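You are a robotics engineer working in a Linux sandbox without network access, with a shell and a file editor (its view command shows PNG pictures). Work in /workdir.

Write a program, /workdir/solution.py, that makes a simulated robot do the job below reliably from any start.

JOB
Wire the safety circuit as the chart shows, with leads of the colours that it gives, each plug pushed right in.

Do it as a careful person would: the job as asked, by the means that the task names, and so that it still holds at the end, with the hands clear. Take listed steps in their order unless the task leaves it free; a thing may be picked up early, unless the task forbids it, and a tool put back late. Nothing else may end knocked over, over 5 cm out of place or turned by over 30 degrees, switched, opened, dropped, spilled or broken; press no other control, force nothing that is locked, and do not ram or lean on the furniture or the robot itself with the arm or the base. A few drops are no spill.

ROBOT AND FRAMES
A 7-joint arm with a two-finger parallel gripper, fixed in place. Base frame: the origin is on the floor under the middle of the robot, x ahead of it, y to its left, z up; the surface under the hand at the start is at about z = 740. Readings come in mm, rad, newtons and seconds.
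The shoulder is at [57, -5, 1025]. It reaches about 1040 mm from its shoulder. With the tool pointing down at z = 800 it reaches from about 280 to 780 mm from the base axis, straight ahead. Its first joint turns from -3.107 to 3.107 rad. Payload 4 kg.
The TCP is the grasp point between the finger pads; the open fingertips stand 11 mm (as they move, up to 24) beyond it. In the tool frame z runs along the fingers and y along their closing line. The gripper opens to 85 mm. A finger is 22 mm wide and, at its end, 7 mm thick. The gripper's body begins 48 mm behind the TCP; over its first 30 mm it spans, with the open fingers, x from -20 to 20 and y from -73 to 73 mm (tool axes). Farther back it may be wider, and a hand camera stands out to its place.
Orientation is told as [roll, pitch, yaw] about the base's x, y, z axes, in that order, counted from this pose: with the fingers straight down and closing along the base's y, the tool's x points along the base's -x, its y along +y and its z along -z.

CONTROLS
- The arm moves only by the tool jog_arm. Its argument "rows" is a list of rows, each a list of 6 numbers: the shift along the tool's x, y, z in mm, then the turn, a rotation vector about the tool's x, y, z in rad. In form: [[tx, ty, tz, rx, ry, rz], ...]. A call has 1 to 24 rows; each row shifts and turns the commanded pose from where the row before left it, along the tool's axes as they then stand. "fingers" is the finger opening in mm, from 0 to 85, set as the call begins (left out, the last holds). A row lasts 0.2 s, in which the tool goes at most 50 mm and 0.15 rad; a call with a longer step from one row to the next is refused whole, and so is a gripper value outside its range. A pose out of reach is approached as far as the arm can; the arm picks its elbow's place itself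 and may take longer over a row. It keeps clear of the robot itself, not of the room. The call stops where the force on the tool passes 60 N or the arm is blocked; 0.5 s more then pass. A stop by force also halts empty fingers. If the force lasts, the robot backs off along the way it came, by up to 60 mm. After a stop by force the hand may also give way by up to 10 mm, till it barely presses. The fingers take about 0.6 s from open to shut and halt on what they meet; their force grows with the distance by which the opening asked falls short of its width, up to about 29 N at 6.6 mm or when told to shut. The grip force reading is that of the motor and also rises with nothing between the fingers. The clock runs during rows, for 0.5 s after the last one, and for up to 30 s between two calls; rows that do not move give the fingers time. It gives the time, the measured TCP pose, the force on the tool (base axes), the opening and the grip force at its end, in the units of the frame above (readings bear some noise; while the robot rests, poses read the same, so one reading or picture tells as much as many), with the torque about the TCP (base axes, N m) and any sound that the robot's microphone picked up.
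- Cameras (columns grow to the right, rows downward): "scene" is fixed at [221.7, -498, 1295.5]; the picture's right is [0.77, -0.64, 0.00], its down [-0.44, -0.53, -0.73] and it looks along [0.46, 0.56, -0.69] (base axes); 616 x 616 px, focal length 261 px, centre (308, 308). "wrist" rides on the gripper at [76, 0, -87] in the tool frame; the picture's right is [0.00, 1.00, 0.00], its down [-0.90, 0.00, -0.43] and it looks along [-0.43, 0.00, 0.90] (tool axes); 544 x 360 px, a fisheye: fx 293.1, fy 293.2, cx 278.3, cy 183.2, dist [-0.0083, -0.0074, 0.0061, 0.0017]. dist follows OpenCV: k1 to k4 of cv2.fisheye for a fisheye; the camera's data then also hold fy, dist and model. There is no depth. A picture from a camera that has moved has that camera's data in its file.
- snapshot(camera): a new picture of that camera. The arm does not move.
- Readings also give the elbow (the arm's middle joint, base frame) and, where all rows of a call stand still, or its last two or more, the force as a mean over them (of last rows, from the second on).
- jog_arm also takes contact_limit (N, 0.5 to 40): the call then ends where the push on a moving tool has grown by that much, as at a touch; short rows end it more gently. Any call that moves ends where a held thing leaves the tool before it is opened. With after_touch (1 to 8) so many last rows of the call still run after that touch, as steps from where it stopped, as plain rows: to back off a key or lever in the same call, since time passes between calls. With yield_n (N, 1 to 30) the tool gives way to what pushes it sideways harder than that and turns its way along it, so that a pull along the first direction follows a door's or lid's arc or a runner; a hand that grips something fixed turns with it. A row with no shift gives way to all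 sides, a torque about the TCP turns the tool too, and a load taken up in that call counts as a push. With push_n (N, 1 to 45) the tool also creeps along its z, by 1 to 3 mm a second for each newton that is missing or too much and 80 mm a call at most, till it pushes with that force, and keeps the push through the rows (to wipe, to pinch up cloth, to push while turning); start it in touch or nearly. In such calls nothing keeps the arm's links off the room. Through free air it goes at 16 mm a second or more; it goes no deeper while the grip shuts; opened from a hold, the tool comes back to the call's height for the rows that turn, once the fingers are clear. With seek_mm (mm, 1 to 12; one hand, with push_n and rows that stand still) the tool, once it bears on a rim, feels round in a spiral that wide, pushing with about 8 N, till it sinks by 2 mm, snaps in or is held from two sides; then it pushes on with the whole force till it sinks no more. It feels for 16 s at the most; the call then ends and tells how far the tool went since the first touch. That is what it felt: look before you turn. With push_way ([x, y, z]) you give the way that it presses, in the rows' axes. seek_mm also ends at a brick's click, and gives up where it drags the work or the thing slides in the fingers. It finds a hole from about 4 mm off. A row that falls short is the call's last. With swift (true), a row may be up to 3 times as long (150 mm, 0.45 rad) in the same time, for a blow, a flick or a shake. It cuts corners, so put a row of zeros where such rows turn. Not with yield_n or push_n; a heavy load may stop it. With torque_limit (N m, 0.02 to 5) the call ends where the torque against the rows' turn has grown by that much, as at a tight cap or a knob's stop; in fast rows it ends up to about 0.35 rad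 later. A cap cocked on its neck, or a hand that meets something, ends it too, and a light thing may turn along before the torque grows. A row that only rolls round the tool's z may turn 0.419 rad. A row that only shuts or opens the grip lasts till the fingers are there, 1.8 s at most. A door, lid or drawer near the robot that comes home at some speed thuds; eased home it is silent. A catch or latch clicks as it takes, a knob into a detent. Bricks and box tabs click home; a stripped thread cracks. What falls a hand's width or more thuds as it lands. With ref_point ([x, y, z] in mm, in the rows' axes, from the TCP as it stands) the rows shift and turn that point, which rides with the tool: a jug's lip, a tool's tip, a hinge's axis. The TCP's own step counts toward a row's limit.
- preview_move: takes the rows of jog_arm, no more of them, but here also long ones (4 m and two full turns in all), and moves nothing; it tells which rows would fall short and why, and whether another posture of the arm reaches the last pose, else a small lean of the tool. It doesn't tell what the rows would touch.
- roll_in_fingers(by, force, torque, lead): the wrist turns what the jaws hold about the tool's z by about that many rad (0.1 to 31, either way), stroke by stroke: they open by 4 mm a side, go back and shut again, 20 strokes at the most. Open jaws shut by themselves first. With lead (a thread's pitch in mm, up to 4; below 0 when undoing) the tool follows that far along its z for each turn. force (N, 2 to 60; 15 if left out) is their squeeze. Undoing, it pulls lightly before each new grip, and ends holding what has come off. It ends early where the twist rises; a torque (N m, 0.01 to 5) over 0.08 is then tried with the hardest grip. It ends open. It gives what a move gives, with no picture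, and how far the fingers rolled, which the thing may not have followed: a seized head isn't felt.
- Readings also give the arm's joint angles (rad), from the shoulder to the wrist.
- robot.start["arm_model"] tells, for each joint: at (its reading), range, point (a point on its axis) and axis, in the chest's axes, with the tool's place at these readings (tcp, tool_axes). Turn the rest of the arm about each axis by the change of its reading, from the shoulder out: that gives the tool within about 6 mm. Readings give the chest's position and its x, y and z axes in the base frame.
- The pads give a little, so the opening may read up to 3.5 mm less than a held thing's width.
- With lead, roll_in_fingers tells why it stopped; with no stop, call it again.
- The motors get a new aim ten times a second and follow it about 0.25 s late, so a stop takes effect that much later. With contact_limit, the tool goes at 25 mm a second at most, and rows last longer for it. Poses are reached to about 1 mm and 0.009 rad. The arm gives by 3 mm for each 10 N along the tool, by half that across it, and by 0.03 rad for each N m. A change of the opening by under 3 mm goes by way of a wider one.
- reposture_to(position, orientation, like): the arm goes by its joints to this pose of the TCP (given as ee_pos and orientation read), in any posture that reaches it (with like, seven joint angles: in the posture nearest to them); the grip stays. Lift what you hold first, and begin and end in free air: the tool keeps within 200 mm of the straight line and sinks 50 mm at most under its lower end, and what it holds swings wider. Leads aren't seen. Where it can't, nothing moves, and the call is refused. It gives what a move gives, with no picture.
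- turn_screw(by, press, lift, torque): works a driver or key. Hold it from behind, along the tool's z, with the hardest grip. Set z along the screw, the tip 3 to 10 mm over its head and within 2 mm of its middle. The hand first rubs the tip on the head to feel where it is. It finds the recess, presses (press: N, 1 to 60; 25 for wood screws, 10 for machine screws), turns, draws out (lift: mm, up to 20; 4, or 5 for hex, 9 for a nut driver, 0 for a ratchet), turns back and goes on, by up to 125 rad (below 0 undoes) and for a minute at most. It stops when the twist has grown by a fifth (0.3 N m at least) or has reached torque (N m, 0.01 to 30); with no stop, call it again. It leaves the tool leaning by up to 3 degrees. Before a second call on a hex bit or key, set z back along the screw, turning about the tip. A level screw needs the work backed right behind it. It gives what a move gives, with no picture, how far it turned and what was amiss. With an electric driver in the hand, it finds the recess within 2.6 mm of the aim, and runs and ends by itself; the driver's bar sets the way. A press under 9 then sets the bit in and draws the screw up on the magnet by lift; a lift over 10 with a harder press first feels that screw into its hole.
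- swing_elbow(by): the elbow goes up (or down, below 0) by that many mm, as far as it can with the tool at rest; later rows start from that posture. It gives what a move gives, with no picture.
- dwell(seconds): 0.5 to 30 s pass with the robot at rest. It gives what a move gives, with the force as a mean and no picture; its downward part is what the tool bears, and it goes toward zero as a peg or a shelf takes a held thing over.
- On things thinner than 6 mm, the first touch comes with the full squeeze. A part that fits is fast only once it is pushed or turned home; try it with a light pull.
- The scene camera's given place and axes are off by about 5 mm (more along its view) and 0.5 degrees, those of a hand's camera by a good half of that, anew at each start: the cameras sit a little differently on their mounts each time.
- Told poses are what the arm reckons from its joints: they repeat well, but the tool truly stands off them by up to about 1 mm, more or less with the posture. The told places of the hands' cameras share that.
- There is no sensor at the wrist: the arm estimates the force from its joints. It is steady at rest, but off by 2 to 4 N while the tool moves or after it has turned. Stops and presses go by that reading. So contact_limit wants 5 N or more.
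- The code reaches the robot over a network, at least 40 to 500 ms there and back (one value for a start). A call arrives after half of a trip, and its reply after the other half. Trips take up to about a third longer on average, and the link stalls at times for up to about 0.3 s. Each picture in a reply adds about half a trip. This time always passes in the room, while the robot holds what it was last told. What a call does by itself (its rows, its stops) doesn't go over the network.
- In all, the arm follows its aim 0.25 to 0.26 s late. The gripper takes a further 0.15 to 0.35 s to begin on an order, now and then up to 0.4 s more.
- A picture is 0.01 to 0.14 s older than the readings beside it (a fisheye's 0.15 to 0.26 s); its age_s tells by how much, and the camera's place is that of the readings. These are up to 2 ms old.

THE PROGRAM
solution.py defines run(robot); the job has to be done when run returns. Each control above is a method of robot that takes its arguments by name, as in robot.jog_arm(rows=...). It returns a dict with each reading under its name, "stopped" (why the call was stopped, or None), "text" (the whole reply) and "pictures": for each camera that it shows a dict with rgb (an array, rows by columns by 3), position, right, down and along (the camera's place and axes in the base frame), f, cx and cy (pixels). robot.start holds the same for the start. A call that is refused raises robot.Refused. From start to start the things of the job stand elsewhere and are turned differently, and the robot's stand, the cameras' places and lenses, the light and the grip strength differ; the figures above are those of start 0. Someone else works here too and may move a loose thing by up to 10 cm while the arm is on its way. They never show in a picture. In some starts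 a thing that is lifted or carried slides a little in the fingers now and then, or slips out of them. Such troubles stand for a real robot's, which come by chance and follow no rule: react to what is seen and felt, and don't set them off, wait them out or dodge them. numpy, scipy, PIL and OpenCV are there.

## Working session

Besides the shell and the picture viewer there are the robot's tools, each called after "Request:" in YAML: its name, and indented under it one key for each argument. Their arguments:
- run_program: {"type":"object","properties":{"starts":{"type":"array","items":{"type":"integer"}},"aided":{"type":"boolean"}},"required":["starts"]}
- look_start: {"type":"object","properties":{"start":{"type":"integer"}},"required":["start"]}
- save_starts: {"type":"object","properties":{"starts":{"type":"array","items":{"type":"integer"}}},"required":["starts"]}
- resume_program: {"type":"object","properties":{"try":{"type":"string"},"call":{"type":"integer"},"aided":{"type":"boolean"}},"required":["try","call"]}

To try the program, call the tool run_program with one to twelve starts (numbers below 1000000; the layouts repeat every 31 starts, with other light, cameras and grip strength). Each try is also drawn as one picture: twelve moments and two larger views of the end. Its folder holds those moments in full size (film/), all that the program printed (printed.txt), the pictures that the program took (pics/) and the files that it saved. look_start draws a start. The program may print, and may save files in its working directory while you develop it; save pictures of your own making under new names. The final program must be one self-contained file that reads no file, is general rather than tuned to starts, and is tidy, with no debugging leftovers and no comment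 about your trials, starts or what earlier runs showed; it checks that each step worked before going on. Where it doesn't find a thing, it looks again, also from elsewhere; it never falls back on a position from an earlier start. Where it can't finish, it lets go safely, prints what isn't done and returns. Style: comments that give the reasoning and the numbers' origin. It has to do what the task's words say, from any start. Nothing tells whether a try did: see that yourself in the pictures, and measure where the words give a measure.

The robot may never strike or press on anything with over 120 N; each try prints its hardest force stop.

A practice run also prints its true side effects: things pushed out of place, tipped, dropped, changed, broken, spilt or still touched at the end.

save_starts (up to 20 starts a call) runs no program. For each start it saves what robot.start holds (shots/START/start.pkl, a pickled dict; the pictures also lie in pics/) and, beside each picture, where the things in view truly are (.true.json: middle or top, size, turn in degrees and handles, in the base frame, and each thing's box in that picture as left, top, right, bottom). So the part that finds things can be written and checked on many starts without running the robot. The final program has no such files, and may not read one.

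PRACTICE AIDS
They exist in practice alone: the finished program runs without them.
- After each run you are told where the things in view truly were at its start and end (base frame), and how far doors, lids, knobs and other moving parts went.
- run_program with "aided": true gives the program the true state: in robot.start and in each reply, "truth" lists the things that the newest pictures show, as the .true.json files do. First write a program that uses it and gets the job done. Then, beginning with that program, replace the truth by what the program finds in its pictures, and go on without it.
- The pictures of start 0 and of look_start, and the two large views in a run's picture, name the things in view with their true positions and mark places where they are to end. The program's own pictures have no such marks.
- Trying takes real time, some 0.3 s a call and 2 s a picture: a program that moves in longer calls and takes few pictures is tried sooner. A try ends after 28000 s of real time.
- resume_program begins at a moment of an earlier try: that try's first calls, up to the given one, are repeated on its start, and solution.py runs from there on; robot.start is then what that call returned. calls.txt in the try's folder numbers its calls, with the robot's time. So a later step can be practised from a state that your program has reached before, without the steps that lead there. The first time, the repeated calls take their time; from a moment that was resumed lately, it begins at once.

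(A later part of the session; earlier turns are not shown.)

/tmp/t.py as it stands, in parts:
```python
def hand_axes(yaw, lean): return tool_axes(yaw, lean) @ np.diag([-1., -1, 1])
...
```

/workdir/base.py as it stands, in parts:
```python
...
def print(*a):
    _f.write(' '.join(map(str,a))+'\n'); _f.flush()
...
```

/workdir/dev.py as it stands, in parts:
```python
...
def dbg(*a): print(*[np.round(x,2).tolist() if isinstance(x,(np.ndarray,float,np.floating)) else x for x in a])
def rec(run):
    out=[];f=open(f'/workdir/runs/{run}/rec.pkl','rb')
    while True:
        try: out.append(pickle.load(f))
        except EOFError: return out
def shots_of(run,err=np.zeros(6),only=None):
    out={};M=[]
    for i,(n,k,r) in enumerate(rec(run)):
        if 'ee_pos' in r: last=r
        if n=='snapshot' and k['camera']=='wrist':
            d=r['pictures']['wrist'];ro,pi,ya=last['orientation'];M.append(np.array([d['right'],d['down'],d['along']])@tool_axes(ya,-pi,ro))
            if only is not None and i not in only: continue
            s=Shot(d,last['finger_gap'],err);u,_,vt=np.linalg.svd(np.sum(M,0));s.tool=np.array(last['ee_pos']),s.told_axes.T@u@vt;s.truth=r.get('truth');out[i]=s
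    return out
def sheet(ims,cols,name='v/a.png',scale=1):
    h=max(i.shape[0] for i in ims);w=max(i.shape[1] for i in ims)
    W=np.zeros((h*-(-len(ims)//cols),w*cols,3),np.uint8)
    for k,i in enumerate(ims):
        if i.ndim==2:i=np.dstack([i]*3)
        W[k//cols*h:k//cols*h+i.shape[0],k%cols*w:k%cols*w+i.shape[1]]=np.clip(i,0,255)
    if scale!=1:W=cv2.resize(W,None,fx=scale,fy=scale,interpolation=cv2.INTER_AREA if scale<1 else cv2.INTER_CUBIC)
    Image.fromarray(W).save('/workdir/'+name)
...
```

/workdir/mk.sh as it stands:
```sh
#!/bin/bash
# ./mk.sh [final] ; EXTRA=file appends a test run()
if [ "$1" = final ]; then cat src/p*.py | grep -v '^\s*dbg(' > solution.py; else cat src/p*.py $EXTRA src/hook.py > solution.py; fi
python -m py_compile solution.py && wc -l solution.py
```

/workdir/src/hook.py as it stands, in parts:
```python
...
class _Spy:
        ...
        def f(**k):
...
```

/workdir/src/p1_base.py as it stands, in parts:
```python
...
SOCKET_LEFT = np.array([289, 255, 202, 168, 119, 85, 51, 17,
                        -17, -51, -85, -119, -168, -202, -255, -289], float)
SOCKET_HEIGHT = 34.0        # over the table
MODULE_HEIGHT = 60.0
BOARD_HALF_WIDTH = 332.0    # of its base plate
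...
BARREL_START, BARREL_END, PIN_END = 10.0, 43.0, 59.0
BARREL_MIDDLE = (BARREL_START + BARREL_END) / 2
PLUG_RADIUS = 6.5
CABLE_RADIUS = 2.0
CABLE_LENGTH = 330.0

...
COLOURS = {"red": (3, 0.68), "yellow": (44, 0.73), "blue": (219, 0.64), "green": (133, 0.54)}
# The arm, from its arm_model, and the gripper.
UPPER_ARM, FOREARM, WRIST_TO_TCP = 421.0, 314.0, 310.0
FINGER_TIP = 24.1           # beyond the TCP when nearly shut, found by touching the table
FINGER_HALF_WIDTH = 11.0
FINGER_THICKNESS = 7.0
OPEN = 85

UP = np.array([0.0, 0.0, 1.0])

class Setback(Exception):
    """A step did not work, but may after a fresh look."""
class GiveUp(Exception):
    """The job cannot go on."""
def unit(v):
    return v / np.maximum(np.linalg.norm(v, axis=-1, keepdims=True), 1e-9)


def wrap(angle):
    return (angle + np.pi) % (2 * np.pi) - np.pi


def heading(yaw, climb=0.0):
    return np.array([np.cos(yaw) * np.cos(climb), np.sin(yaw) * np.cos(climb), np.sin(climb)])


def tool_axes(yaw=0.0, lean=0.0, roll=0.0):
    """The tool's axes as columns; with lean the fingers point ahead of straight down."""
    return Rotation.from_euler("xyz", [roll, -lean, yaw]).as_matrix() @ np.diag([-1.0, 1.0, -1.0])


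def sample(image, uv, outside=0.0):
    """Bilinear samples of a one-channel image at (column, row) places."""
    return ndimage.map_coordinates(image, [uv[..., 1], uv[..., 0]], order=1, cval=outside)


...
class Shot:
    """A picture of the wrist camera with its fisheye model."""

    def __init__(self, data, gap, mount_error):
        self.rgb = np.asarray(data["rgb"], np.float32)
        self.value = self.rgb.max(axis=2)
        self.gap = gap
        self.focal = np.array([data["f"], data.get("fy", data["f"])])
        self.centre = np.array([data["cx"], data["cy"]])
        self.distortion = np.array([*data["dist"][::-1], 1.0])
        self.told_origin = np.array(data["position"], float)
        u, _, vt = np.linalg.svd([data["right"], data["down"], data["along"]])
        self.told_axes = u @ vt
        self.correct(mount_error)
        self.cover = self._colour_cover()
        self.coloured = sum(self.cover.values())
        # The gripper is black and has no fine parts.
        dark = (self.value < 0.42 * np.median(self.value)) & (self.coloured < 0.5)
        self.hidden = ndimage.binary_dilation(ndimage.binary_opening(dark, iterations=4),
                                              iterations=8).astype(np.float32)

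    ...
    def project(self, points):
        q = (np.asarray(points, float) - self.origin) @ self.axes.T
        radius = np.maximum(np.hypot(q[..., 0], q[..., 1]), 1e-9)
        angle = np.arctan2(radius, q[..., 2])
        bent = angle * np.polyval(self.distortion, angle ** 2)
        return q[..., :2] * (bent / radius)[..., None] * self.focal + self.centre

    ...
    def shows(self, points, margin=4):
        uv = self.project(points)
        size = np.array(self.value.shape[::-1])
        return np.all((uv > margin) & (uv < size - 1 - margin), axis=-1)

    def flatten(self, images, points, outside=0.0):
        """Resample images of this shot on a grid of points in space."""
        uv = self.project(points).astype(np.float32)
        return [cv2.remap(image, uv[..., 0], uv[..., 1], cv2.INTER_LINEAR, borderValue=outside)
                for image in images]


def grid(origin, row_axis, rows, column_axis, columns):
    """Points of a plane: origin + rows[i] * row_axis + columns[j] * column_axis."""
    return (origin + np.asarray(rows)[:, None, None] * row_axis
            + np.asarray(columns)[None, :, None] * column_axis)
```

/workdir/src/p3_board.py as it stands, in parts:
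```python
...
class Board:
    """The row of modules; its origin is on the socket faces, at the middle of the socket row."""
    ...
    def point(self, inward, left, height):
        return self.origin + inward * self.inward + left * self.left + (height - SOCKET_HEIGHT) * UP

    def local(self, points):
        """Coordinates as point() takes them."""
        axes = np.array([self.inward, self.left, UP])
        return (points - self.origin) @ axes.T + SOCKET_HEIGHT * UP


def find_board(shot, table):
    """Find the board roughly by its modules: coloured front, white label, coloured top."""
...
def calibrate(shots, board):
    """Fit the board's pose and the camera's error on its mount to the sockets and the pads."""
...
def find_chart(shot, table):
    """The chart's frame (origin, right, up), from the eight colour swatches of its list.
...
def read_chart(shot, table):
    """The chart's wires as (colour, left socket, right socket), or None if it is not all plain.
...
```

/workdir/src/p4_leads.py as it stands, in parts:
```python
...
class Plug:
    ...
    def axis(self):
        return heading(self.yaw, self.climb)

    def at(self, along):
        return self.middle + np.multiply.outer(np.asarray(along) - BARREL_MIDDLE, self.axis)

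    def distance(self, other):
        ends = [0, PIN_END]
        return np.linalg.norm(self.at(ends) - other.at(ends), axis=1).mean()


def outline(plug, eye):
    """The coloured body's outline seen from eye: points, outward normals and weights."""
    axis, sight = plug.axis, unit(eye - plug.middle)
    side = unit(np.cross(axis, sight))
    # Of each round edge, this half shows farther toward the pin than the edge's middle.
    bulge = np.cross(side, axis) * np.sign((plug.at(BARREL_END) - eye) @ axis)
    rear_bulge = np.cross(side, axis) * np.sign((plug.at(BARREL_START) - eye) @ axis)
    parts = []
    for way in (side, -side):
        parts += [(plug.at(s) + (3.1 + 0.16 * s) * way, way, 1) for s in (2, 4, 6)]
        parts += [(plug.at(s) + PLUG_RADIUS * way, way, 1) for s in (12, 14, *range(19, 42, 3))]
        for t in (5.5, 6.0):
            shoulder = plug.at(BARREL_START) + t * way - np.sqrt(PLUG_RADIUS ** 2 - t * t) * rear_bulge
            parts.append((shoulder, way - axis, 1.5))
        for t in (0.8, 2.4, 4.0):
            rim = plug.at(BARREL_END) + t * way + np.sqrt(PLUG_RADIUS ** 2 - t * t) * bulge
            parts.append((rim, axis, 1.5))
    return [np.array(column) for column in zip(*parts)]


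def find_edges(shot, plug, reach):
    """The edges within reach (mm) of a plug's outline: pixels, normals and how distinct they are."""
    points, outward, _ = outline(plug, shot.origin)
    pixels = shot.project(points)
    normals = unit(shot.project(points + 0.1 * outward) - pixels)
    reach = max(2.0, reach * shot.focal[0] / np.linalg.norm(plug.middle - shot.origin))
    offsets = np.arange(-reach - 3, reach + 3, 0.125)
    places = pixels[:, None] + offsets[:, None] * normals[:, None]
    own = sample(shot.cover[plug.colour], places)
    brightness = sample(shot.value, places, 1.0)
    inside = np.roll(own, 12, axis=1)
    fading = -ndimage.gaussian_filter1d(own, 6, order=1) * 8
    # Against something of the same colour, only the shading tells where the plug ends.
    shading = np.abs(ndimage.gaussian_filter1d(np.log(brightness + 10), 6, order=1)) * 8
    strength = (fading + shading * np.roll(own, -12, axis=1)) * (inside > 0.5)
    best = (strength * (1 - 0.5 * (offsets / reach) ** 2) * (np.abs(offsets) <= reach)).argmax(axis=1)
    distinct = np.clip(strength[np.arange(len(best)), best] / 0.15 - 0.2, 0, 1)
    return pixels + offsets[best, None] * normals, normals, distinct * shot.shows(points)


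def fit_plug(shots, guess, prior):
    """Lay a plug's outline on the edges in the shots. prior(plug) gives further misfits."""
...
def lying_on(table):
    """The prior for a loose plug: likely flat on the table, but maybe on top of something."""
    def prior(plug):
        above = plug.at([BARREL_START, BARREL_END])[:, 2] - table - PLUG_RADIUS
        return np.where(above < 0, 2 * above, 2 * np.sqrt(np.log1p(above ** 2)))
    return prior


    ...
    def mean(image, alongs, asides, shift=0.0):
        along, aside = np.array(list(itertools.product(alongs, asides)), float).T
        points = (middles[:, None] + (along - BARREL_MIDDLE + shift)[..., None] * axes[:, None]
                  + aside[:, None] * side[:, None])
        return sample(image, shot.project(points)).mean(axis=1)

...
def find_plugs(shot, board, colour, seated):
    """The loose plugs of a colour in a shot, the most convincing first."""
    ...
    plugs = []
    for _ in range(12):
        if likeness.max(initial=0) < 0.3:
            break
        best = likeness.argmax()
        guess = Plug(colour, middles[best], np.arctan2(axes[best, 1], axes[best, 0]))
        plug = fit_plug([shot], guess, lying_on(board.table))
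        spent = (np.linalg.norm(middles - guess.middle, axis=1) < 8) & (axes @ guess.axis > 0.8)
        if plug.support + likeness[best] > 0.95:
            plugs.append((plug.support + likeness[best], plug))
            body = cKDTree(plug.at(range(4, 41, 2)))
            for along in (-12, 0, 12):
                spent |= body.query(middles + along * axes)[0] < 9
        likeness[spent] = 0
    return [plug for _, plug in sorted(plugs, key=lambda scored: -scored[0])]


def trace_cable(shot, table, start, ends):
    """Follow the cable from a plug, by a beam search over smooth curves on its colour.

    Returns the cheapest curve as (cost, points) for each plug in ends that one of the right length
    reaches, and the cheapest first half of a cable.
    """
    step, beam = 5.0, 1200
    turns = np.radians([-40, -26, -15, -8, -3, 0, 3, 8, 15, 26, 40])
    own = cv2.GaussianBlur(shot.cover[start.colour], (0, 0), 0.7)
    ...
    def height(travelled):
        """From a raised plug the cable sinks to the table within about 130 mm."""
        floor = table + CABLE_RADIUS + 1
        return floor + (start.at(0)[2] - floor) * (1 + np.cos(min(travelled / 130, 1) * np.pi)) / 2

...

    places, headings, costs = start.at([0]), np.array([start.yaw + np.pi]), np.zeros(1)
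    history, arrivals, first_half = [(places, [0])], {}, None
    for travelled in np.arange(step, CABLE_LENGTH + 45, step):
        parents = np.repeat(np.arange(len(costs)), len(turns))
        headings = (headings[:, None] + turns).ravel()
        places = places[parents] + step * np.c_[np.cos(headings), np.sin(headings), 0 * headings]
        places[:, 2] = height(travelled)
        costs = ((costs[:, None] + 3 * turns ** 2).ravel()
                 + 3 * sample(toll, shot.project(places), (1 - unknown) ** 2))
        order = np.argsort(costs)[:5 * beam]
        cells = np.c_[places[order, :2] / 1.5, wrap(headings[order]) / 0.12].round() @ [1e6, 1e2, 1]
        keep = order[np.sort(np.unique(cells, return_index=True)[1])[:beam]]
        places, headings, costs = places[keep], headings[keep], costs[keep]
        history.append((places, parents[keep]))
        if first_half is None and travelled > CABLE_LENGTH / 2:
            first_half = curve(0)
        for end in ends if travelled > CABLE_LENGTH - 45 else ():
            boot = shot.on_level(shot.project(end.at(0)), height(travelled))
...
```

View /workdir/v/a.png

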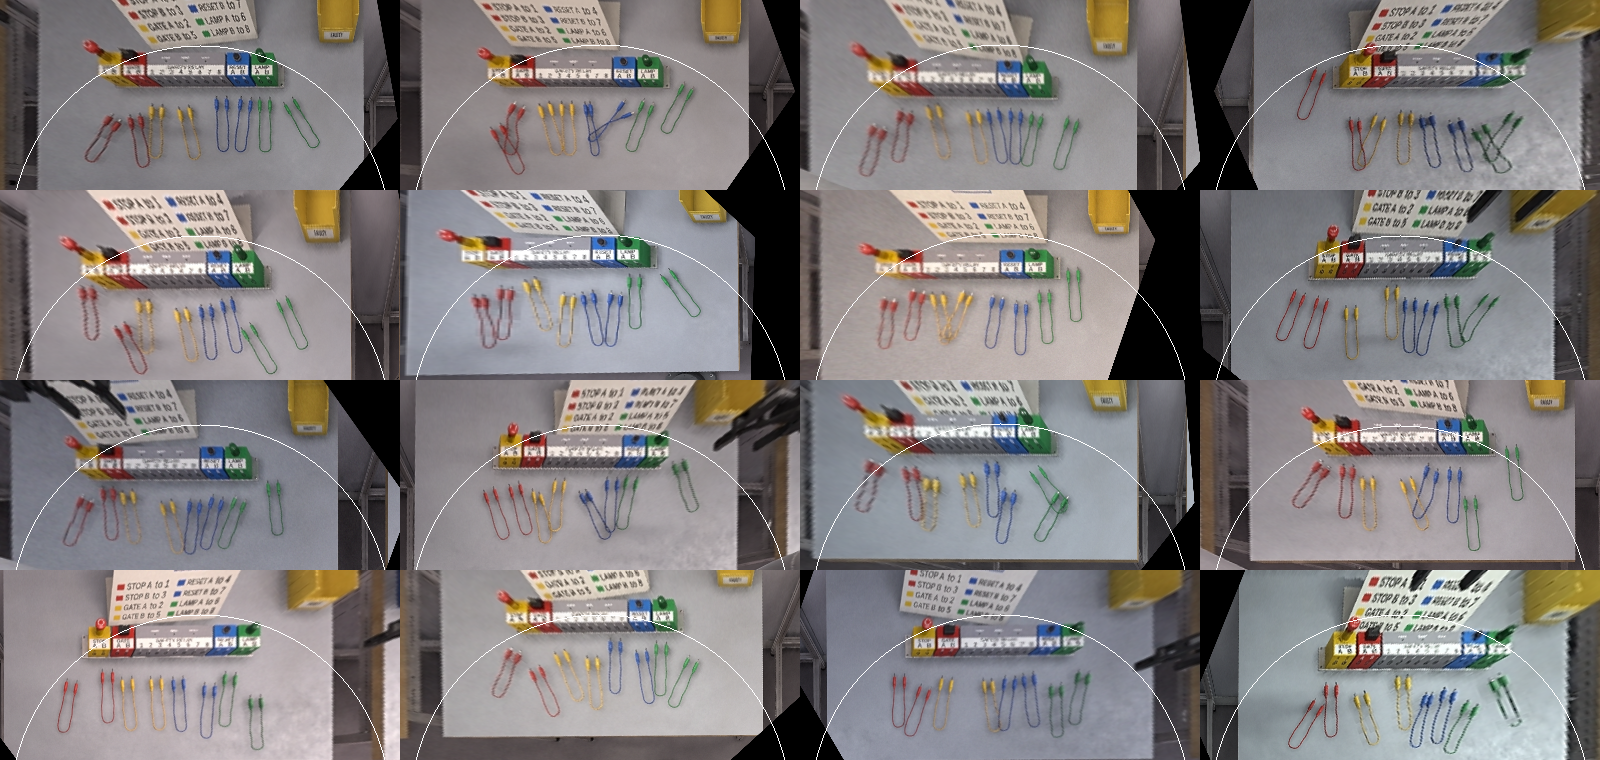

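```bash
cd /workdir && cp -r src /tmp/src_old && python - <<'E'
import re
p='src/p1_base.py';s=open(p).read()
s=s.replace('CABLE_LENGTH = 330.0','CABLE_LENGTH = 337.0')
s=s.replace('''UPPER_ARM, FOREARM, WRIST_TO_TCP = 421.0, 314.0, 310.0
''','''WRIST_TO_TCP = 310.0
WRIST_REACH = 712.0         # from the shoulder; at 735 the elbow is straight
''')
a=s.index('def tool_axes');b=s.index('def sample')
s=s[:a]+'''def hand_axes(yaw, lean, roll=0.0):
    """The tool's axes as columns, with the camera on the side that yaw points to.

    With lean the fingers point ahead of straight down; roll turns them about that level heading.
    """
    return Rotation.from_euler("yxz", [-lean, roll, yaw]).as_matrix() @ np.diag([1.0, -1.0, -1.0])


def nearest_rotation(matrix):
    u, _, vt = np.linalg.svd(matrix)
    return u @ vt


'''+s[b:]
s=s.replace('''    def __init__(self, data, gap, mount_error):''','''    def __init__(self, data, camera, tool, mount_error):''')
s=s.replace('''        self.gap = gap
''','''        self.tool = tool
''')
s=s.replace('''        self.told_origin = np.array(data["position"], float)
        u, _, vt = np.linalg.svd([data["right"], data["down"], data["along"]])
        self.told_axes = u @ vt
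''','''        self.told_origin, self.told_axes = camera
''')
open(p,'w').write(s)
E
cat > src/p2_arm.py <<'E'
# ---------------------------------------------------------------- the arm

class Arm:
    """Moves to poses in the base frame and takes pictures."""

    def __init__(self, robot):
        self.robot = robot
        self.shoulder = (np.array(robot.start["chest position"], float)
                         + robot.start["arm_model"]["point"][1])
        self._note(robot.start)
        self._aim = self.position, self.axes
        self.camera = (robot.start["pictures"]["wrist"]["position"] - self.position) @ self.axes
        self.mount_error = np.zeros(6)
        self._mounts = []
        self.heard = ""

    def _note(self, reply):
        self.position = np.array(reply["ee_pos"], float)
        self.axes = Rotation.from_euler("xyz", reply["orientation"]).as_matrix() * [-1, 1, -1]
        self.force = np.array(reply["ft_force"], float)
        self.gap = float(reply["finger_gap"])
        self.wrist_angle = reply["joint angles"][6]

    def _rows(self, poses, step):
        """Rows through the poses; the last ones are shorter, so that the arm ends at rest."""
        rows = []
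        position, axes = self._aim
        for index, (goal, goal_axes) in enumerate(poses):
            shift, turn = goal - position, Rotation.from_matrix(axes.T @ goal_axes).as_rotvec()
            need = max(np.linalg.norm(shift) / step, np.linalg.norm(turn) / 0.14, 0.01)
            shares = [1.0] * int(np.ceil(need))
            if index == len(poses) - 1 and np.linalg.norm(shift) / len(shares) > 10:
                shares += [0.5, 0.15]
            for share in np.array(shares) / sum(shares):
                rows.append([*(share * shift @ axes).tolist(), *(share * turn).tolist()])
                axes = axes @ Rotation.from_rotvec(share * turn).as_matrix()
            position = goal
        return rows

    def follow(self, poses, step=45, wait=0, pressing=False, **options):
        """Go through (position, axes) poses. Returns False if the call was stopped.

        Rows count from the commanded pose. In free air that is taken to be the measured one,
        which keeps errors from adding up; when pressing, it lies beyond it.
        """
        rows = self._rows(poses, step) + [[0.0] * 6] * wait
        for first in range(0, len(rows), 24):
            reply = self.robot.jog_arm(rows=rows[first:first + 24], **options)
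            self._note(reply)
            self.heard += "".join(line for line in reply["text"].splitlines() if "heard" in line)
            if reply["stopped"]:
                self._aim = self.position, self.axes
                return False
        self._aim = poses[-1]
        if not pressing and np.linalg.norm(self.force) < 4:
            self._aim = self.position, self.axes
        return True

    def move(self, position, axes=None, **options):
        return self.follow([(position, self._aim[1] if axes is None else axes)], **options)

    def settle(self, position, axes, **options):
        """Move in free air, and correct what friction in the joints has left over."""
        for _ in range(3):
            if not self.move(position, axes, wait=1, **options):
                raise Setback("the hand was stopped on its way")
            if np.abs(self.position - position).max() < 0.6:
                break
        if np.linalg.norm(self.position - position) > 3:
            raise Setback("the hand did not get there")

    def set_fingers(self, gap):
        self.follow([self._aim], wait=1, pressing=True, fingers=gap)

    def look(self):
        data = self.robot.snapshot(camera="wrist")["pictures"]["wrist"]
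        camera_axes = nearest_rotation([data["right"], data["down"], data["along"]])
        # The camera's axes are told more finely than the tool's, so the tool's are taken from
        # them, by way of the mean turn between the two.
        self._mounts.append(camera_axes @ self.axes)
        axes = camera_axes.T @ nearest_rotation(np.sum(self._mounts, axis=0))
        camera = self.position + axes @ self.camera, camera_axes
        return Shot(data, camera, (self.position, axes), self.mount_error)

    def to_wrist(self, position, axes):
        """The line from the shoulder to the wrist, with the tool at this pose."""
        return position - WRIST_TO_TCP * axes[:, 2] - self.shoulder

    def spare_reach(self, position, axes):
        return WRIST_REACH - np.linalg.norm(self.to_wrist(position, axes))


E
python - <<'E'
s=open('/workdir/dev.py').read()
a=s.index('def shots_of');b=s.index('def sheet')
s=s[:a]+'''def shots_of(run,err=np.zeros(6),only=None):
    out={};M=[];cam=None
    for i,(n,k,r) in enumerate(rec(run)):
        if 'ee_pos' in r:
            last=r;A=Rotation.from_euler('xyz',r['orientation']).as_matrix()*[-1,1,-1];p=np.array(r['ee_pos'])
            if cam is None: cam=(r['pictures']['wrist']['position']-p)@A
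        if n=='snapshot' and k['camera']=='wrist':
            d=r['pictures']['wrist'];C=nearest_rotation([d['right'],d['down'],d['along']]);M.append(C@A)
            if only is not None and i not in only: continue
            B=C.T@nearest_rotation(np.sum(M,0));s=Shot(d,(p+B@cam,C),(p,B),err);s.truth=r.get('truth');s.gap=last['finger_gap'];out[i]=s
    return out
def calib(run):
    l=[x for x in open(f'/workdir/runs/{run}/log.txt') if ' CAL ' in x][-1];v=eval(l.split(' CAL ')[1]);return Board(v[:3],v[3]),np.array(v[4:])
'''+s[b:]
open('/workdir/dev.py','w').write(s)
E
cat > /tmp/a.py <<'E'
from dev import *
S=list(shots_of('007_start13').values());b=find_board(S[0],740.);b,e=calibrate(S[:9],b)
S2=list(shots_of('006_start13',e).values())
L=[]
for s,l in ((S[0],272),(S[1],272),(S2[1],272),(S2[3],272),(S[0],-272),(S[1],-272),(S2[1],-272),(S2[3],-272)):
    c=s.project(b.point(50,l*.85,80)).astype(int);h=50;k=4
    im=cv2.resize(np.pad(s.rgb,((4*h,4*h),(4*h,4*h),(0,0)))[c[1]+3*h:c[1]+5*h,c[0]+3*h:c[0]+5*h],None,fx=k,fy=k,interpolation=cv2.INTER_CUBIC).clip(0,255).astype(np.uint8)
    for ll in (l,l*185/272):
      for z in range(60,131,10):
        q=((s.project(b.point(57,ll,z))-c+h+.5)*k).astype(int);cv2.circle(im,tuple(q.tolist()),2,(0,255,255) if z!=100 else (255,0,255),-1)
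    L.append(im)
sheet(L,4)
o,r,u=find_chart(S[1],b.table);dbg(b.local(o),r)
for n in (0,1,3,9,10):
    S=list(shots_of(f'007_start{n}',only=range(6)).values());b=find_board(S[0],740.);o,r,u=find_chart(S[1],b.table);dbg(b.local(o),r)
E
python - < /tmp/a.py
```

```text
[130.71, 186.96, 26.72] [0.13, -0.99, 0.0]
[162.87, 162.44, 29.73] [0.12, -0.99, 0.0]
[179.29, 260.4, 25.87] [-0.04, -1.0, 0.0]
[132.47, 228.6, 28.62] [0.05, -1.0, 0.0]
[133.45, 55.19, 33.07] [0.02, -1.0, 0.0]
[126.38, 134.11, 29.43] [-0.0, -1.0, 0.0]
```

View /workdir/v/a.png

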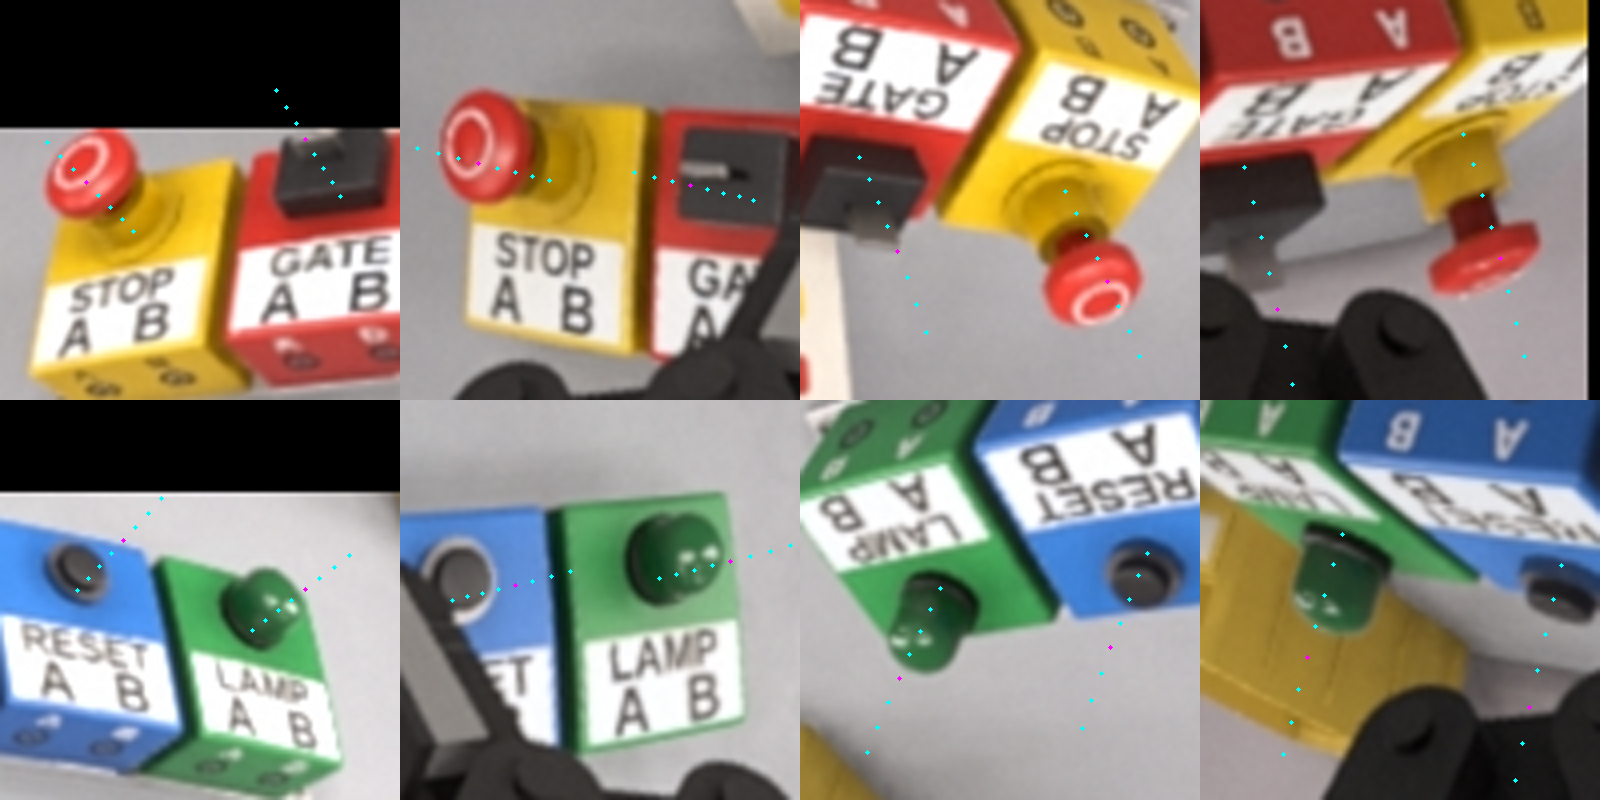

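```bash
cd /workdir && python - <<'E'
p='src/p4_leads.py';s=open(p).read()
s=s.replace('''    return pixels + offsets[best, None] * normals, normals, distinct * shot.shows(points)''','''    return pixels + offsets[best, None] * normals, normals, distinct * shot.shows(points)''')
s=s.replace('''        if plug.support + likeness[best] > 0.95:
            plugs.append((plug.support + likeness[best], plug))
''','''        if plug.support + likeness[best] > 0.95:
            if shot.shows_plainly(plug.at(range(0, 50, 5))):
                plugs.append((plug.support + likeness[best], plug))
''')
s=s.replace('''    return [plug for _, plug in sorted(plugs, key=lambda scored: -scored[0])]
''','''    dbg('   found', colour, [(round(float(sc), 2), np.round(p.middle).tolist(), round(float(np.degrees(p.yaw)))) for sc, p in plugs])
    return [plug for _, plug in sorted(plugs, key=lambda scored: -scored[0])]
''')
s=s.replace('def trace_cable(shot, table, start, ends):','def trace_cable(shot, board, start, ends):')
s=s.replace('floor = table + CABLE_RADIUS + 1','floor = board.table + CABLE_RADIUS + 1')
s=s.replace('''        costs = ((costs[:, None] + 3 * turns ** 2).ravel()
                 + 3 * sample(toll, shot.project(places), (1 - unknown) ** 2))
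''','''        inward, left, _ = board.local(places).T
        costs = ((costs[:, None] + 3 * turns ** 2).ravel()
                 + 3 * sample(toll, shot.project(places), (1 - unknown) ** 2)
                 + 3 * ((inward > 0) & (np.abs(left) < BOARD_HALF_WIDTH)))
''')
s+='''def pairings(indices):
    """All ways to join the indices in twos."""
    if not indices:
        return [frozenset()]
    first, *others = indices
    return [rest | {frozenset((first, other))} for other in others
            for rest in pairings([index for index in others if index != other])]


class Leads:
    """The leads of one colour: where their plugs are, and which two belong together."""

    def __init__(self, colour, wires, glimpsed):
        self.colour, self.wires, self.plugs = colour, wires, glimpsed
        self.count = 2 * len(wires)
        self.doubts = None      # for each pairing, the evidence against it

    @property
    def seated(self):
        return [plug for plug in self.plugs if plug.socket is not None]

    @property
    def loose(self):
        return [plug for plug in self.plugs if plug.socket is None]

    @property
    def certainty(self):
        return min(sorted(self.doubts.values())[1:], default=np.inf)

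    def _earlier_doubt(self, plugs, pairing):
        """What speaks against a pairing, apart from the newest picture."""
        if self.doubts is None:
            # Leads are laid out folded, so that their plugs are likely side by side.
            return sum(min(max(plugs[a].distance(plugs[b]) - 45, 0) / 5, 10) for a, b in pairing)
        # Plugs look alike: each is likely the one that was seen nearest to its place before.
        return min(sum(3 * np.log1p((new.distance(self.plugs[old]) / 8) ** 2)
                       for new, old in zip(plugs, order))
                   + min(self.doubts[frozenset(frozenset(order[i] for i in pair) for pair in pairing)], 30)
                   for order in itertools.permutations(range(self.count)))

    def update(self, plugs, shot, board):
        """Take over a full set of plugs and weigh the cables between them in the shot."""
        traces = [trace_cable(shot, board, plug, [other for other in plugs if other is not plug])
                  for plug in plugs]

        def link(a, b):
            arrivals, first_half = traces[a]
            cost, points = arrivals.get(plugs[b], (np.inf, None))
            return (cost, points) if cost < 70 else (70, first_half)

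        doubts = {pairing: self._earlier_doubt(plugs, pairing)
                  + sum(min(link(a, b)[0], link(b, a)[0]) for a, b in pairing)
                  for pairing in pairings(range(self.count))}
        best = min(doubts, key=doubts.get)
        self.doubts = {pairing: doubt - doubts[best] for pairing, doubt in doubts.items()}
        self.plugs = plugs
        for a, b in best:
            plugs[a].cable, plugs[b].cable = link(a, b)[1], link(b, a)[1]
        dbg('PAIR', self.colour, [(p.socket, np.round(p.middle[:2]).tolist(), round(float(np.degrees(p.yaw)))) for p in plugs], [([(a, b, round(float(min(link(a, b)[0], link(b, a)[0])))) for a, b in k], round(float(v), 1)) for k, v in self.doubts.items()])

    def plan(self, board):
        """For each wire that is not made yet, the (plug, socket) moves that make it, in order."""
        def effort(left, right, wire):
            total = 0.0
            for plug, socket in zip((left, right), wire):
                # Only strong evidence is a reason to pull a plug out again.
                total += 100 * (plug.socket not in (None, socket))
                total += (np.linalg.norm(plug.middle - board.sockets[socket]) / 150) ** 2
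            # Seen from the plug for the left socket, an untwisted lead bends to the left.
            steps = np.diff(left.cable, axis=0)
            bend = np.unwrap(np.arctan2(steps[:, 1], steps[:, 0]))
            return total + 2 * (bend[-1] < bend[0])

        options = []
        for order in itertools.permutations(range(self.count)):
            pairs = list(zip(order[::2], order[1::2]))
            leads = [(self.plugs[a], self.plugs[b]) for a, b in pairs]
            options.append((5 * self.doubts[frozenset(map(frozenset, pairs))]
                            + sum(effort(*lead, wire) for lead, wire in zip(leads, self.wires)), leads))
        plans = {}
        for lead, wire in zip(min(options, key=lambda option: option[0])[1], self.wires):
            moves = [(plug, socket) for plug, socket in zip(lead, wire) if plug.socket != socket]
            # The plug that is ahead in the way of travel goes first, so that the two never cross.
            travel = sum((board.sockets[socket] - plug.middle) @ board.left for plug, socket in moves)
            if moves:
                plans[wire] = moves if travel > 0 else moves[::-1]
        return plans


'''
open(p,'w').write(s)
p='src/p1_base.py';s=open(p).read()
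s=s.replace('''    def flatten(self''','''    def shows_plainly(self, points):
        return self.shows(points).all() and not sample(self.hidden, self.project(points)).any()

    def flatten(self''')
open(p,'w').write(s)
E
cat > src/p5_grasp.py <<'E'
# ---------------------------------------------------------------- planning a grasp

# Boxes round what the hand must not touch, as Board.point() counts: least and greatest corner.
OBSTACLES = np.array([
    [(-8, -334, 0), (90, 334, 4)],          # base plate
    [(0, -316, 0), (82, 316, 60)],          # modules
    [(36, 246, 0), (86, 298, 116)],         # stop button
    [(38, 155, 0), (86, 215, 97)],          # gate switch
    [(38, -295, 0), (86, -165, 97)],        # reset button and lamp
    [(95, -335, 0), (300, 335, 100)],       # the chart, which leans back, in two steps
    [(150, -335, 0), (300, 335, 270)]], float)


def hand_hull(gap):
    """Points on the hand's underside, in the tool's axes."""
    def ring(xs, ys, z):
        return [(x, side * y, z) for x in xs for y in ys for side in (1, -1)]

    half = gap / 2
    return np.array(
        ring((-11, 0, 11), (half, half + FINGER_THICKNESS), FINGER_TIP - 13 * (gap / OPEN) ** 2)
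        + ring((-13, 0, 13), (half + 14,), 3) + ring((-18, 0, 18), (half + 24, half + 34), -25)
        + ring((-20, 0, 20), range(13, 74, 20), -48)                    # the gripper's body
        + ring((-54, -38, 38), (0, 20, 40), -73)
        + ring((62,), (0, 25), -90) + ring((85,), (0, 25), -80) + ring((98,), (0, 25), -100))  # camera


def clearance(board, seated, position, axes, gap):
    """The hand's distance from the board, the chart and the seated plugs."""
    plugs = [[(-BARREL_END, SOCKET_LEFT[plug.socket] - PLUG_RADIUS, 0),
              (0, SOCKET_LEFT[plug.socket] + PLUG_RADIUS, SOCKET_HEIGHT + PLUG_RADIUS)]
             for plug in seated]
    boxes = np.concatenate([OBSTACLES, np.reshape(plugs, (-1, 2, 3))])
    points = board.local(position + hand_hull(gap) @ axes.T)[:, None]
    outside = np.maximum(np.maximum(boxes[:, 0] - points, points - boxes[:, 1]), 0)
    return np.linalg.norm(outside, axis=-1).min()


@dataclass
class Grasp:
    position: np.ndarray
    axes: np.ndarray
    opening: float
    crowding: float     # how much of other leads is under or between the fingers, in square mm


def place_fingers(shot, centre, yaw, radius):
    """Where the fingers best come down beside something round that lies along yaw.

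    Returns the point midway between them, their opening, and the crowding.
    """
    cell = 0.5
    along = np.arange(-FINGER_HALF_WIDTH - 1.5, FINGER_HALF_WIDTH + 2, cell)
    aside = np.arange(radius + 1, radius + 22, cell)
    play = np.arange(0.5, 9, cell)[:, None]
    under = (aside > radius + play - 1) & (aside < radius + play + FINGER_THICKNESS + 1)
    between = aside <= radius + play - 1
    chosen, crowding = [], 0.0
    for way in (heading(yaw + np.pi / 2), heading(yaw - np.pi / 2)):
        coloured, = shot.flatten([shot.coloured], grid(centre, heading(yaw), along, way, aside))
        taken = (under | between) @ (coloured > 0.6).sum(axis=0) * cell ** 2
        # 5 mm of play is ample for the errors of the picture and of the arm together.
        best = np.argmin(taken + 1.5 * (play[:, 0] - 5) ** 2)
        chosen.append(centre + (radius + play[best]) * way)
        crowding += taken[best]
    return np.mean(chosen, axis=0), np.linalg.norm(chosen[0] - chosen[1]), crowding


def over_table(centre, axes, opening, table):
    """The TCP's place with the fingers round centre and their lowest corner just off the table."""
    corner = np.abs(axes[2, :2]) @ [FINGER_HALF_WIDTH, opening / 2 + FINGER_THICKNESS]
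    beyond = min((centre[2] - table - 0.8 - corner) / -axes[2, 2], 6)
    return centre - (FINGER_TIP - beyond) * axes[:, 2]


E
cat > src/p6_job.py <<'E'
# ---------------------------------------------------------------- the job

class Wiring:
    """Does the job, and knows at any time how far it has got."""

    LEANS = (0.08, 0.16, 0.24, 0.32, 0.4, 0.48)
    CARRY_HEIGHT = 70.0     # of a held plug: over the seated ones and the modules

    def __init__(self, robot):
        self.arm = Arm(robot)
        self.board = None
        self.leads = []

    @property
    def seated(self):
        return [plug for leads in self.leads for plug in leads.seated]

    # ---- moving and looking

    def travel(self, position, axes, **options):
        """Move through free air, over the top of the board where that is in the way."""
        arm, poses = self.arm, [(position, axes)]
        if self.board:
            turn = Rotation.from_matrix(arm.axes.T @ axes).as_rotvec()
            room = [clearance(self.board, self.seated, arm.position + share * (position - arm.position),
                              arm.axes @ Rotation.from_rotvec(share * turn).as_matrix(), gap)
                    for share in np.linspace(0, 1, 30)
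                    for gap in (arm.gap, options.get("fingers", arm.gap))]
            if min(room) < 12:
                high = [-np.inf, -np.inf, self.board.table + 165]
                poses[:0] = [(np.maximum(arm.position, high), arm.axes), (np.maximum(position, high), axes)]
        if not arm.follow(poses, wait=1, **options):
            raise Setback("the hand was stopped on its way")

    def view(self, eye, yaw, lean):
        """Take a picture with the camera as near to eye as reach and room allow."""
        axes = hand_axes(yaw, lean)
        position = eye - axes @ self.arm.camera
        while self.arm.spare_reach(position, axes) < 15:
            position -= 5 * unit(self.arm.to_wrist(position, axes) * [1, 1, 0])
        while self.board and clearance(self.board, self.seated, position, axes, OPEN) < 15:
            position += 5 * UP
        self.travel(position, axes, fingers=OPEN)
        return self.arm.look()

    # ---- getting to know the place

    def locate_board(self):
        # With the camera on the board's side, the last joint works in the middle of its range.
        # The half turn to there has to go the way that unwinds it.
        self.arm.move(self.arm.position, hand_axes(np.copysign(np.pi / 2, self.arm.wrist_angle), 0))
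        for x, y in ((600, 40), (520, -120), (520, 200), (700, 40)):
            first = self.view(np.array([x, y, TABLE + 420.0]), 0, LOOK_DOWN)
            self.board = board = find_board(first, TABLE)
            if board is None:
                continue
            # Views from different sides tell the camera's error apart from the board's place.
            views = ((-90, 200, 0, 0.6), (-110, 60, 0.8, 0.45), (-90, 0, 0, 0.6),
                     (-110, -60, -0.8, 0.45), (-90, -200, 0, 0.6))
            shots = [self.view(board.point(inward, left, 180), board.yaw + yaw, lean)
                     for inward, left, yaw, lean in views]
            fit = calibrate([first] + shots, board)
            if fit:
                self.board, self.arm.mount_error = fit
                dbg('CAL', [float(v) for v in (*self.board.origin, self.board.yaw, *self.arm.mount_error)])
                return
        raise GiveUp("the board was not found")

    def learn_wires(self):
        board = self.board
        for inward, left in itertools.product((30, -20), (0, -110, 110)):
            wires = read_chart(self.view(board.point(inward, left, 400), board.yaw, 0.82), board.table)
            if wires:
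                break
        else:
            raise GiveUp("the chart could not be read")
        dbg('CHART', wires)
        shot = self.view(board.point(-130, 0, 440), board.yaw, 0.3)
        for colour in COLOURS:
            own = [(a, b) for each, a, b in wires if each == colour]
            if own:
                self.leads.append(Leads(colour, own, find_plugs(shot, board, colour, [])[:2 * len(own)]))

    def survey(self, leads):
        """Find all plugs of a colour in one picture, and which of them are joined."""
        board, known, complete = self.board, leads.plugs, 0
        # Shift inward, to the left and up, and turn, from the view that should do.
        for *shift, yaw in ((0, 0, 0, 0), (30, 50, 40, 0), (-50, -50, 40, 0), (-30, 0, 0, 1.2),
                            (-30, 0, 0, -1.2), (0, 170, 90, 0), (0, -170, 90, 0), (-130, 0, 90, 0)):
            spots = [plug.middle for plug in known] or board.sockets[np.ravel(leads.wires)]
            inward, left, _ = board.local(np.array(spots)).T
            # Leads reach about 200 back from their plugs.
            eye = board.point(*np.add(shift, [inward.max() - 95, (left.min() + left.max()) / 2, 350]))
            # High up and far to the side, the arm would come near the scene camera's stand.
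            eye[1] = np.clip(eye[1], -360, 360)
            shot = self.view(eye, board.yaw + yaw, 0.25)
            found = leads.seated + find_plugs(shot, board, leads.colour, self.seated)
            if len(found) >= leads.count:
                leads.update(found[:leads.count], shot, board)
                known, complete = leads.plugs, complete + 1
                if leads.certainty > 8 or complete == 3:
                    return
            else:
                known = leads.plugs + found
        if not complete:
            raise Setback(f"not all {leads.colour} plugs were found")

    def measure(self, plug):
        """Refine a loose plug's pose from two near views. Returns the one from straight above."""
        aside = heading(plug.yaw + np.pi / 2)
        aside *= -np.sign(aside @ (plug.middle - self.arm.shoulder))
        shots = [self.view(plug.middle + 185 * UP + shift, plug.yaw, 0.3) for shift in (60 * aside, 0)]
        near = [each for each in find_plugs(shots[-1], self.board, plug.colour, self.seated)
                if each.distance(plug) < 12]
        if not near:
            raise Setback("the plug is no longer where it was seen")
        fit = fit_plug(shots, min(near, key=plug.distance), lying_on(self.board.table))
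        dbg('MEASURE', plug.colour, fit.at(29.5), np.degrees(fit.yaw), np.degrees(fit.climb), 'support', fit.support, 'moved', fit.distance(plug))
        if fit.support < 0.4:
            raise Setback("the two views of the plug disagree")
        plug.take_pose(fit)
        return shots[-1]

    # ---- handling a plug

    def socket_pose(self, socket, lean):
        axes = hand_axes(self.board.yaw, lean)
        return self.board.sockets[socket] - 19 * self.board.inward - 20 * axes[:, 2], axes

    def plan_grasp(self, shot, centre, yaw, radius, least_lean=0.0):
        """The most upright grasp from above that the arm can reach and has room for, or None."""
        middle, opening, crowding = place_fingers(shot, centre, yaw, radius)
        for roll, lean in itertools.product((0, 0.1, -0.1), self.LEANS):
            axes = hand_axes(yaw, lean, roll)
            position = over_table(middle, axes, opening, self.board.table)
            if (lean >= least_lean and self.arm.spare_reach(position + 50 * UP, axes) > 0
                    and clearance(self.board, self.seated, position, axes, opening) > 2):
                return Grasp(position, axes, opening, crowding)
        return None

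    def close_on(self, grasp):
        arm = self.arm
        self.travel(grasp.position + 55 * UP, grasp.axes, fingers=float(grasp.opening))
        arm.settle(grasp.position + 15 * UP, grasp.axes, step=20)
        if not arm.move(grasp.position, grasp.axes, step=5, contact_limit=8):
            dbg('TOUCH', arm.position - grasp.position)
            if arm.position[2] > grasp.position[2] + 4:
                raise Setback("a finger came down on something")
        elif arm.position[2] > grasp.position[2] + 0.6:
            arm.move(grasp.position, grasp.axes)
        arm.set_fingers(0)
        dbg('CLOSED', arm.position - grasp.position, 'gap', arm.gap, 'F', arm.force)

    def pick_up(self, plug, socket):
        """Grip a loose plug by its barrel."""
        shot = self.measure(plug)
        least_lean = next((lean for lean in self.LEANS
                           if self.arm.spare_reach(*self.socket_pose(socket, lean)) > 25), self.LEANS[-1])
        # Beyond 28 the fingers would meet the module before the plug is home.
        grasps = {along: self.plan_grasp(shot, plug.at(along), plug.yaw, PLUG_RADIUS, least_lean)
                  for along in range(16, 29, 2)}
        costs = {along: grasp.crowding + abs(along - 24) for along, grasp in grasps.items() if grasp}
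        if not costs:
            raise Setback("there is no room to grip the plug")
        grasp = grasps[min(costs, key=costs.get)]
        dbg('GRASP', min(costs, key=costs.get), 'opening', grasp.opening, 'crowding', grasp.crowding, 'lean', grasp.axes[2, :2])
        self.close_on(grasp)
        if not self.holds_plug():
            raise Setback("the fingers did not shut on the plug alone")
        return Hold(plug, self.arm.position, self.arm.axes)

    def holds_plug(self):
        return abs(self.arm.gap - 12.4) < 1.5

    def carry(self, plug, hold, socket):
        """Bring the held plug in front of its socket, and see how it sits in the fingers then."""
        arm, board = self.arm, self.board
        lift = (board.table + self.CARRY_HEIGHT - plug.middle[2]) * UP
        poses = [(arm.position + lift, arm.axes)]
        inward = board.local(plug.middle)[0]
        if inward > -45:
            poses.append((poses[0][0] - (inward + 50) * board.inward, arm.axes))
        position, axes = hold.tool_pose(board.sockets[socket] - 14 * board.inward, board.yaw)
        poses += [(position + (self.CARRY_HEIGHT - SOCKET_HEIGHT) * UP, axes), (position, axes)]
        if not arm.follow(poses, step=22, wait=1) or not self.holds_plug():
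            raise Setback("the plug was lost on the way")
        shot = arm.look()
        expected = hold.plug_pose(*shot.tool)
        seen = fit_plug([shot], expected, hold.prior(*shot.tool))
        dbg('INHAND', (seen.middle - expected.middle), 'tip', seen.at(PIN_END) - expected.at(PIN_END), 'climb', np.degrees(seen.climb), 'yaw', np.degrees(seen.yaw), 'support', seen.support, 'centre', seen.at(29.5))
        plug.take_pose(expected)
        if seen.support < 0.5 or abs(seen.climb) > 0.3:
            raise Setback("the plug has slid too far in the fingers")
        return Hold(seen, *shot.tool)

    def insert(self, hold, socket):
        """Feel the pin into the socket and push it home."""
        arm, board = self.arm, self.board
        mouth = board.sockets[socket]

        def tip():
            return hold.plug_pose(arm.position, arm.axes).at(PIN_END)

        def depth():
            return (tip() - mouth) @ board.inward

        # The mouth's chamfer takes a pin that is 2 mm off. The height is the least sure.
        for left, up in ((0, 0), (0, 3), (0, -3), (3, 0), (-3, 0), (0, 6), (0, -6)):
            aim = mouth + left * board.left + up * UP
            arm.settle(*hold.tool_pose(aim - 5 * board.inward, board.yaw))
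            # On the face, these 8 mm only bend the arm, with about 15 N.
            arm.move(*hold.tool_pose(aim + 8 * board.inward, board.yaw), step=3, wait=2, pressing=True)
            dbg('PROBE', left, up, 'tip', tip() - mouth, 'F', arm.force)
            if not self.holds_plug():
                raise Setback("the plug was lost at the socket")
            if depth() > 3:
                break
            arm.move(*hold.tool_pose(aim - 5 * board.inward, board.yaw), step=5)
        else:
            raise Setback("the pin did not find the socket")
        aim = tip() - depth() * board.inward
        arm.heard = ""
        pin = PIN_END - BARREL_END
        for beyond in (7, 11, 15):
            arm.move(*hold.tool_pose(aim + (pin + beyond) * board.inward, board.yaw),
                     step=3, wait=2, pressing=True)
            dbg('PUSH', beyond, 'tip', tip() - mouth, 'F', arm.force, arm.heard)
            if "snap" in arm.heard:
                break
        arm.move(arm.position, arm.axes, pressing=True)

    def let_go(self):
        """Open just enough, for neighbours may be near, and rise clear of everything."""
        arm = self.arm
        arm.set_fingers(min(max(arm.gap + 5, 22), OPEN))
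        rise = self.board.table + MODULE_HEIGHT + FINGER_TIP + 16 - arm.position[2]
        if rise > 0:
            arm.move(arm.position + rise * UP, step=20)

    def protrusion(self, shot, colour, socket):
        """How far a plug of this colour stands out of the socket, or None if there is none."""
        board = self.board
        home = seated_plug(board, colour, socket)

        def prior(plug):
            inward, left, up = board.local(plug.middle) - board.local(home.middle)
            return np.array([inward / 10, left / 1.0, up / 0.5, wrap(plug.yaw - board.yaw) / 0.03,
                             plug.climb / 0.02])

        fits = [fit_plug([shot], Plug(colour, home.middle - out * board.inward, board.yaw), prior)
                for out in (0, 5, 10, 15)]
        fit = max(fits, key=lambda each: each.support)
        dbg('SEATED', colour, socket, fit.middle - home.middle, [(round(float((home.middle - f.middle)[0]), 1), round(float(f.support), 2)) for f in fits])
        return (home.middle - fit.middle) @ board.inward if fit.support > 0.4 else None

    def plug_in(self, plug, socket):
        dbg('MOVE', plug.colour, plug.middle, '->', socket)
        hold = self.carry(plug, self.pick_up(plug, socket), socket)
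        self.insert(hold, socket)
        self.let_go()
        shot = self.view(self.board.point(-35, SOCKET_LEFT[socket], 205), self.board.yaw, 0.3)
        if self.protrusion(shot, plug.colour, socket) is None:
            raise Setback("the plug did not stay in its socket")
        plug.take_pose(seated_plug(self.board, plug.colour, socket))

    # ---- the order of work

    def next_wire(self):
        """The leads and the wire to go on with, or None when all are made.

        A wire that is made lies over the table between its sockets, so the best to take next is
        one that buries few plugs of the other leads and whose own plugs they would bury.
        """
        def buried(wire, moves):
            inward, left, _ = self.board.local(np.array([plug.middle for plug, _ in moves])).T
            inside = np.minimum(SOCKET_LEFT[wire[0]] - left, left - SOCKET_LEFT[wire[1]])
            return np.sum(np.clip(inside / 50 + 1, 0, 1) * np.clip((inward + 240) / 80, 0, 1))

        jobs = [(leads, wire, moves) for leads in self.leads
                for wire, moves in leads.plan(self.board).items()]

        def cost(job):
            _, wire, moves = job
            return len(moves), sum(buried(wire, other_moves) - 0.5 * buried(other_wire, moves)
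                                   for _, other_wire, other_moves in jobs if other_wire != wire)

        return min(jobs, key=cost)[:2] if jobs else None

    def work(self):
        self.locate_board()
        self.learn_wires()
        for leads in self.leads:
            self.survey(leads)
        setbacks = 0
        while job := self.next_wire():
            leads, wire = job
            try:
                self.survey(leads)
                for plug, socket in leads.plan(self.board).get(wire, [])[:1]:
                    self.plug_in(plug, socket)
            except Setback as setback:
                dbg('SETBACK', setback)
                setbacks += 1
                self.let_go()
                if setbacks > 5:
                    raise GiveUp(str(setback))
        self.view(self.board.point(-120, 0, 400), self.board.yaw, 0.3)


def run(robot):
    wiring = Wiring(robot)
    try:
        wiring.work()
    except (GiveUp, Setback) as reason:
        print("Stopped:", reason)
    print(len(wiring.seated), "plugs are in")
E
python - <<'E'
p='/workdir/src/p4_leads.py';s=open(p).read()
s=s.replace('''    def distance(self, other):''','''    def take_pose(self, other):
        self.middle, self.yaw, self.climb = other.middle, other.yaw, other.climb
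        self.socket = other.socket

    def distance(self, other):''')
s=s.replace('''def outline(plug, eye):''','''def seated_plug(board, colour, socket):
    middle = board.sockets[socket] - (BARREL_END - BARREL_MIDDLE) * board.inward
    return Plug(colour, middle, board.yaw, socket=socket)


def outline(plug, eye):''')
open(p,'w').write(s)
p='/workdir/src/p5_grasp.py';s=open(p).read()
s+='''class Hold:
    """Where a plug sits in the tool's axes. The flat pads set it midway and square between them."""

    def __init__(self, plug, position, axes):
        self.colour = plug.colour
        self.middle = (plug.middle - position) @ axes * [1, 0, 1]
        self.axis = unit(plug.axis @ axes * [1, 0, 1])

    def plug_pose(self, position, axes):
        x, y, z = axes @ self.axis
        return Plug(self.colour, position + axes @ self.middle, np.arctan2(y, x), np.arcsin(z))

    def tool_pose(self, tip, yaw):
        """The tool's pose that has the plug level, pointing along yaw, and its pin's end at tip."""
        axes = hand_axes(yaw, np.arctan2(self.axis[2], self.axis[0]))
        return tip - axes @ (self.middle + (PIN_END - BARREL_MIDDLE) * self.axis), axes

    def prior(self, position, axes):
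        """For fit_plug: the plug may have slid or swivelled along the pads, but hardly across."""
        def misfit(plug):
            return np.r_[((plug.middle - position) @ axes - self.middle) / [3, 0.5, 1],
                         (plug.axis @ axes - self.axis) / [0.05, 0.02, 0.05]]
        return misfit


'''
open(p,'w').write(s)
p='/workdir/src/p1_base.py';s=open(p).read()
s=s.replace('''UP = np''','''LOOK_DOWN = 0.44            # the lean at which the camera looks straight down

TABLE = 740.0               # roughly, as the task gives it; it is measured along with the board
UP = np''').replace('OPEN = 85\n\nLOOK','OPEN = 85\nLOOK')
open(p,'w').write(s)
E
./mk.sh
```

```text
1219 solution.py
```

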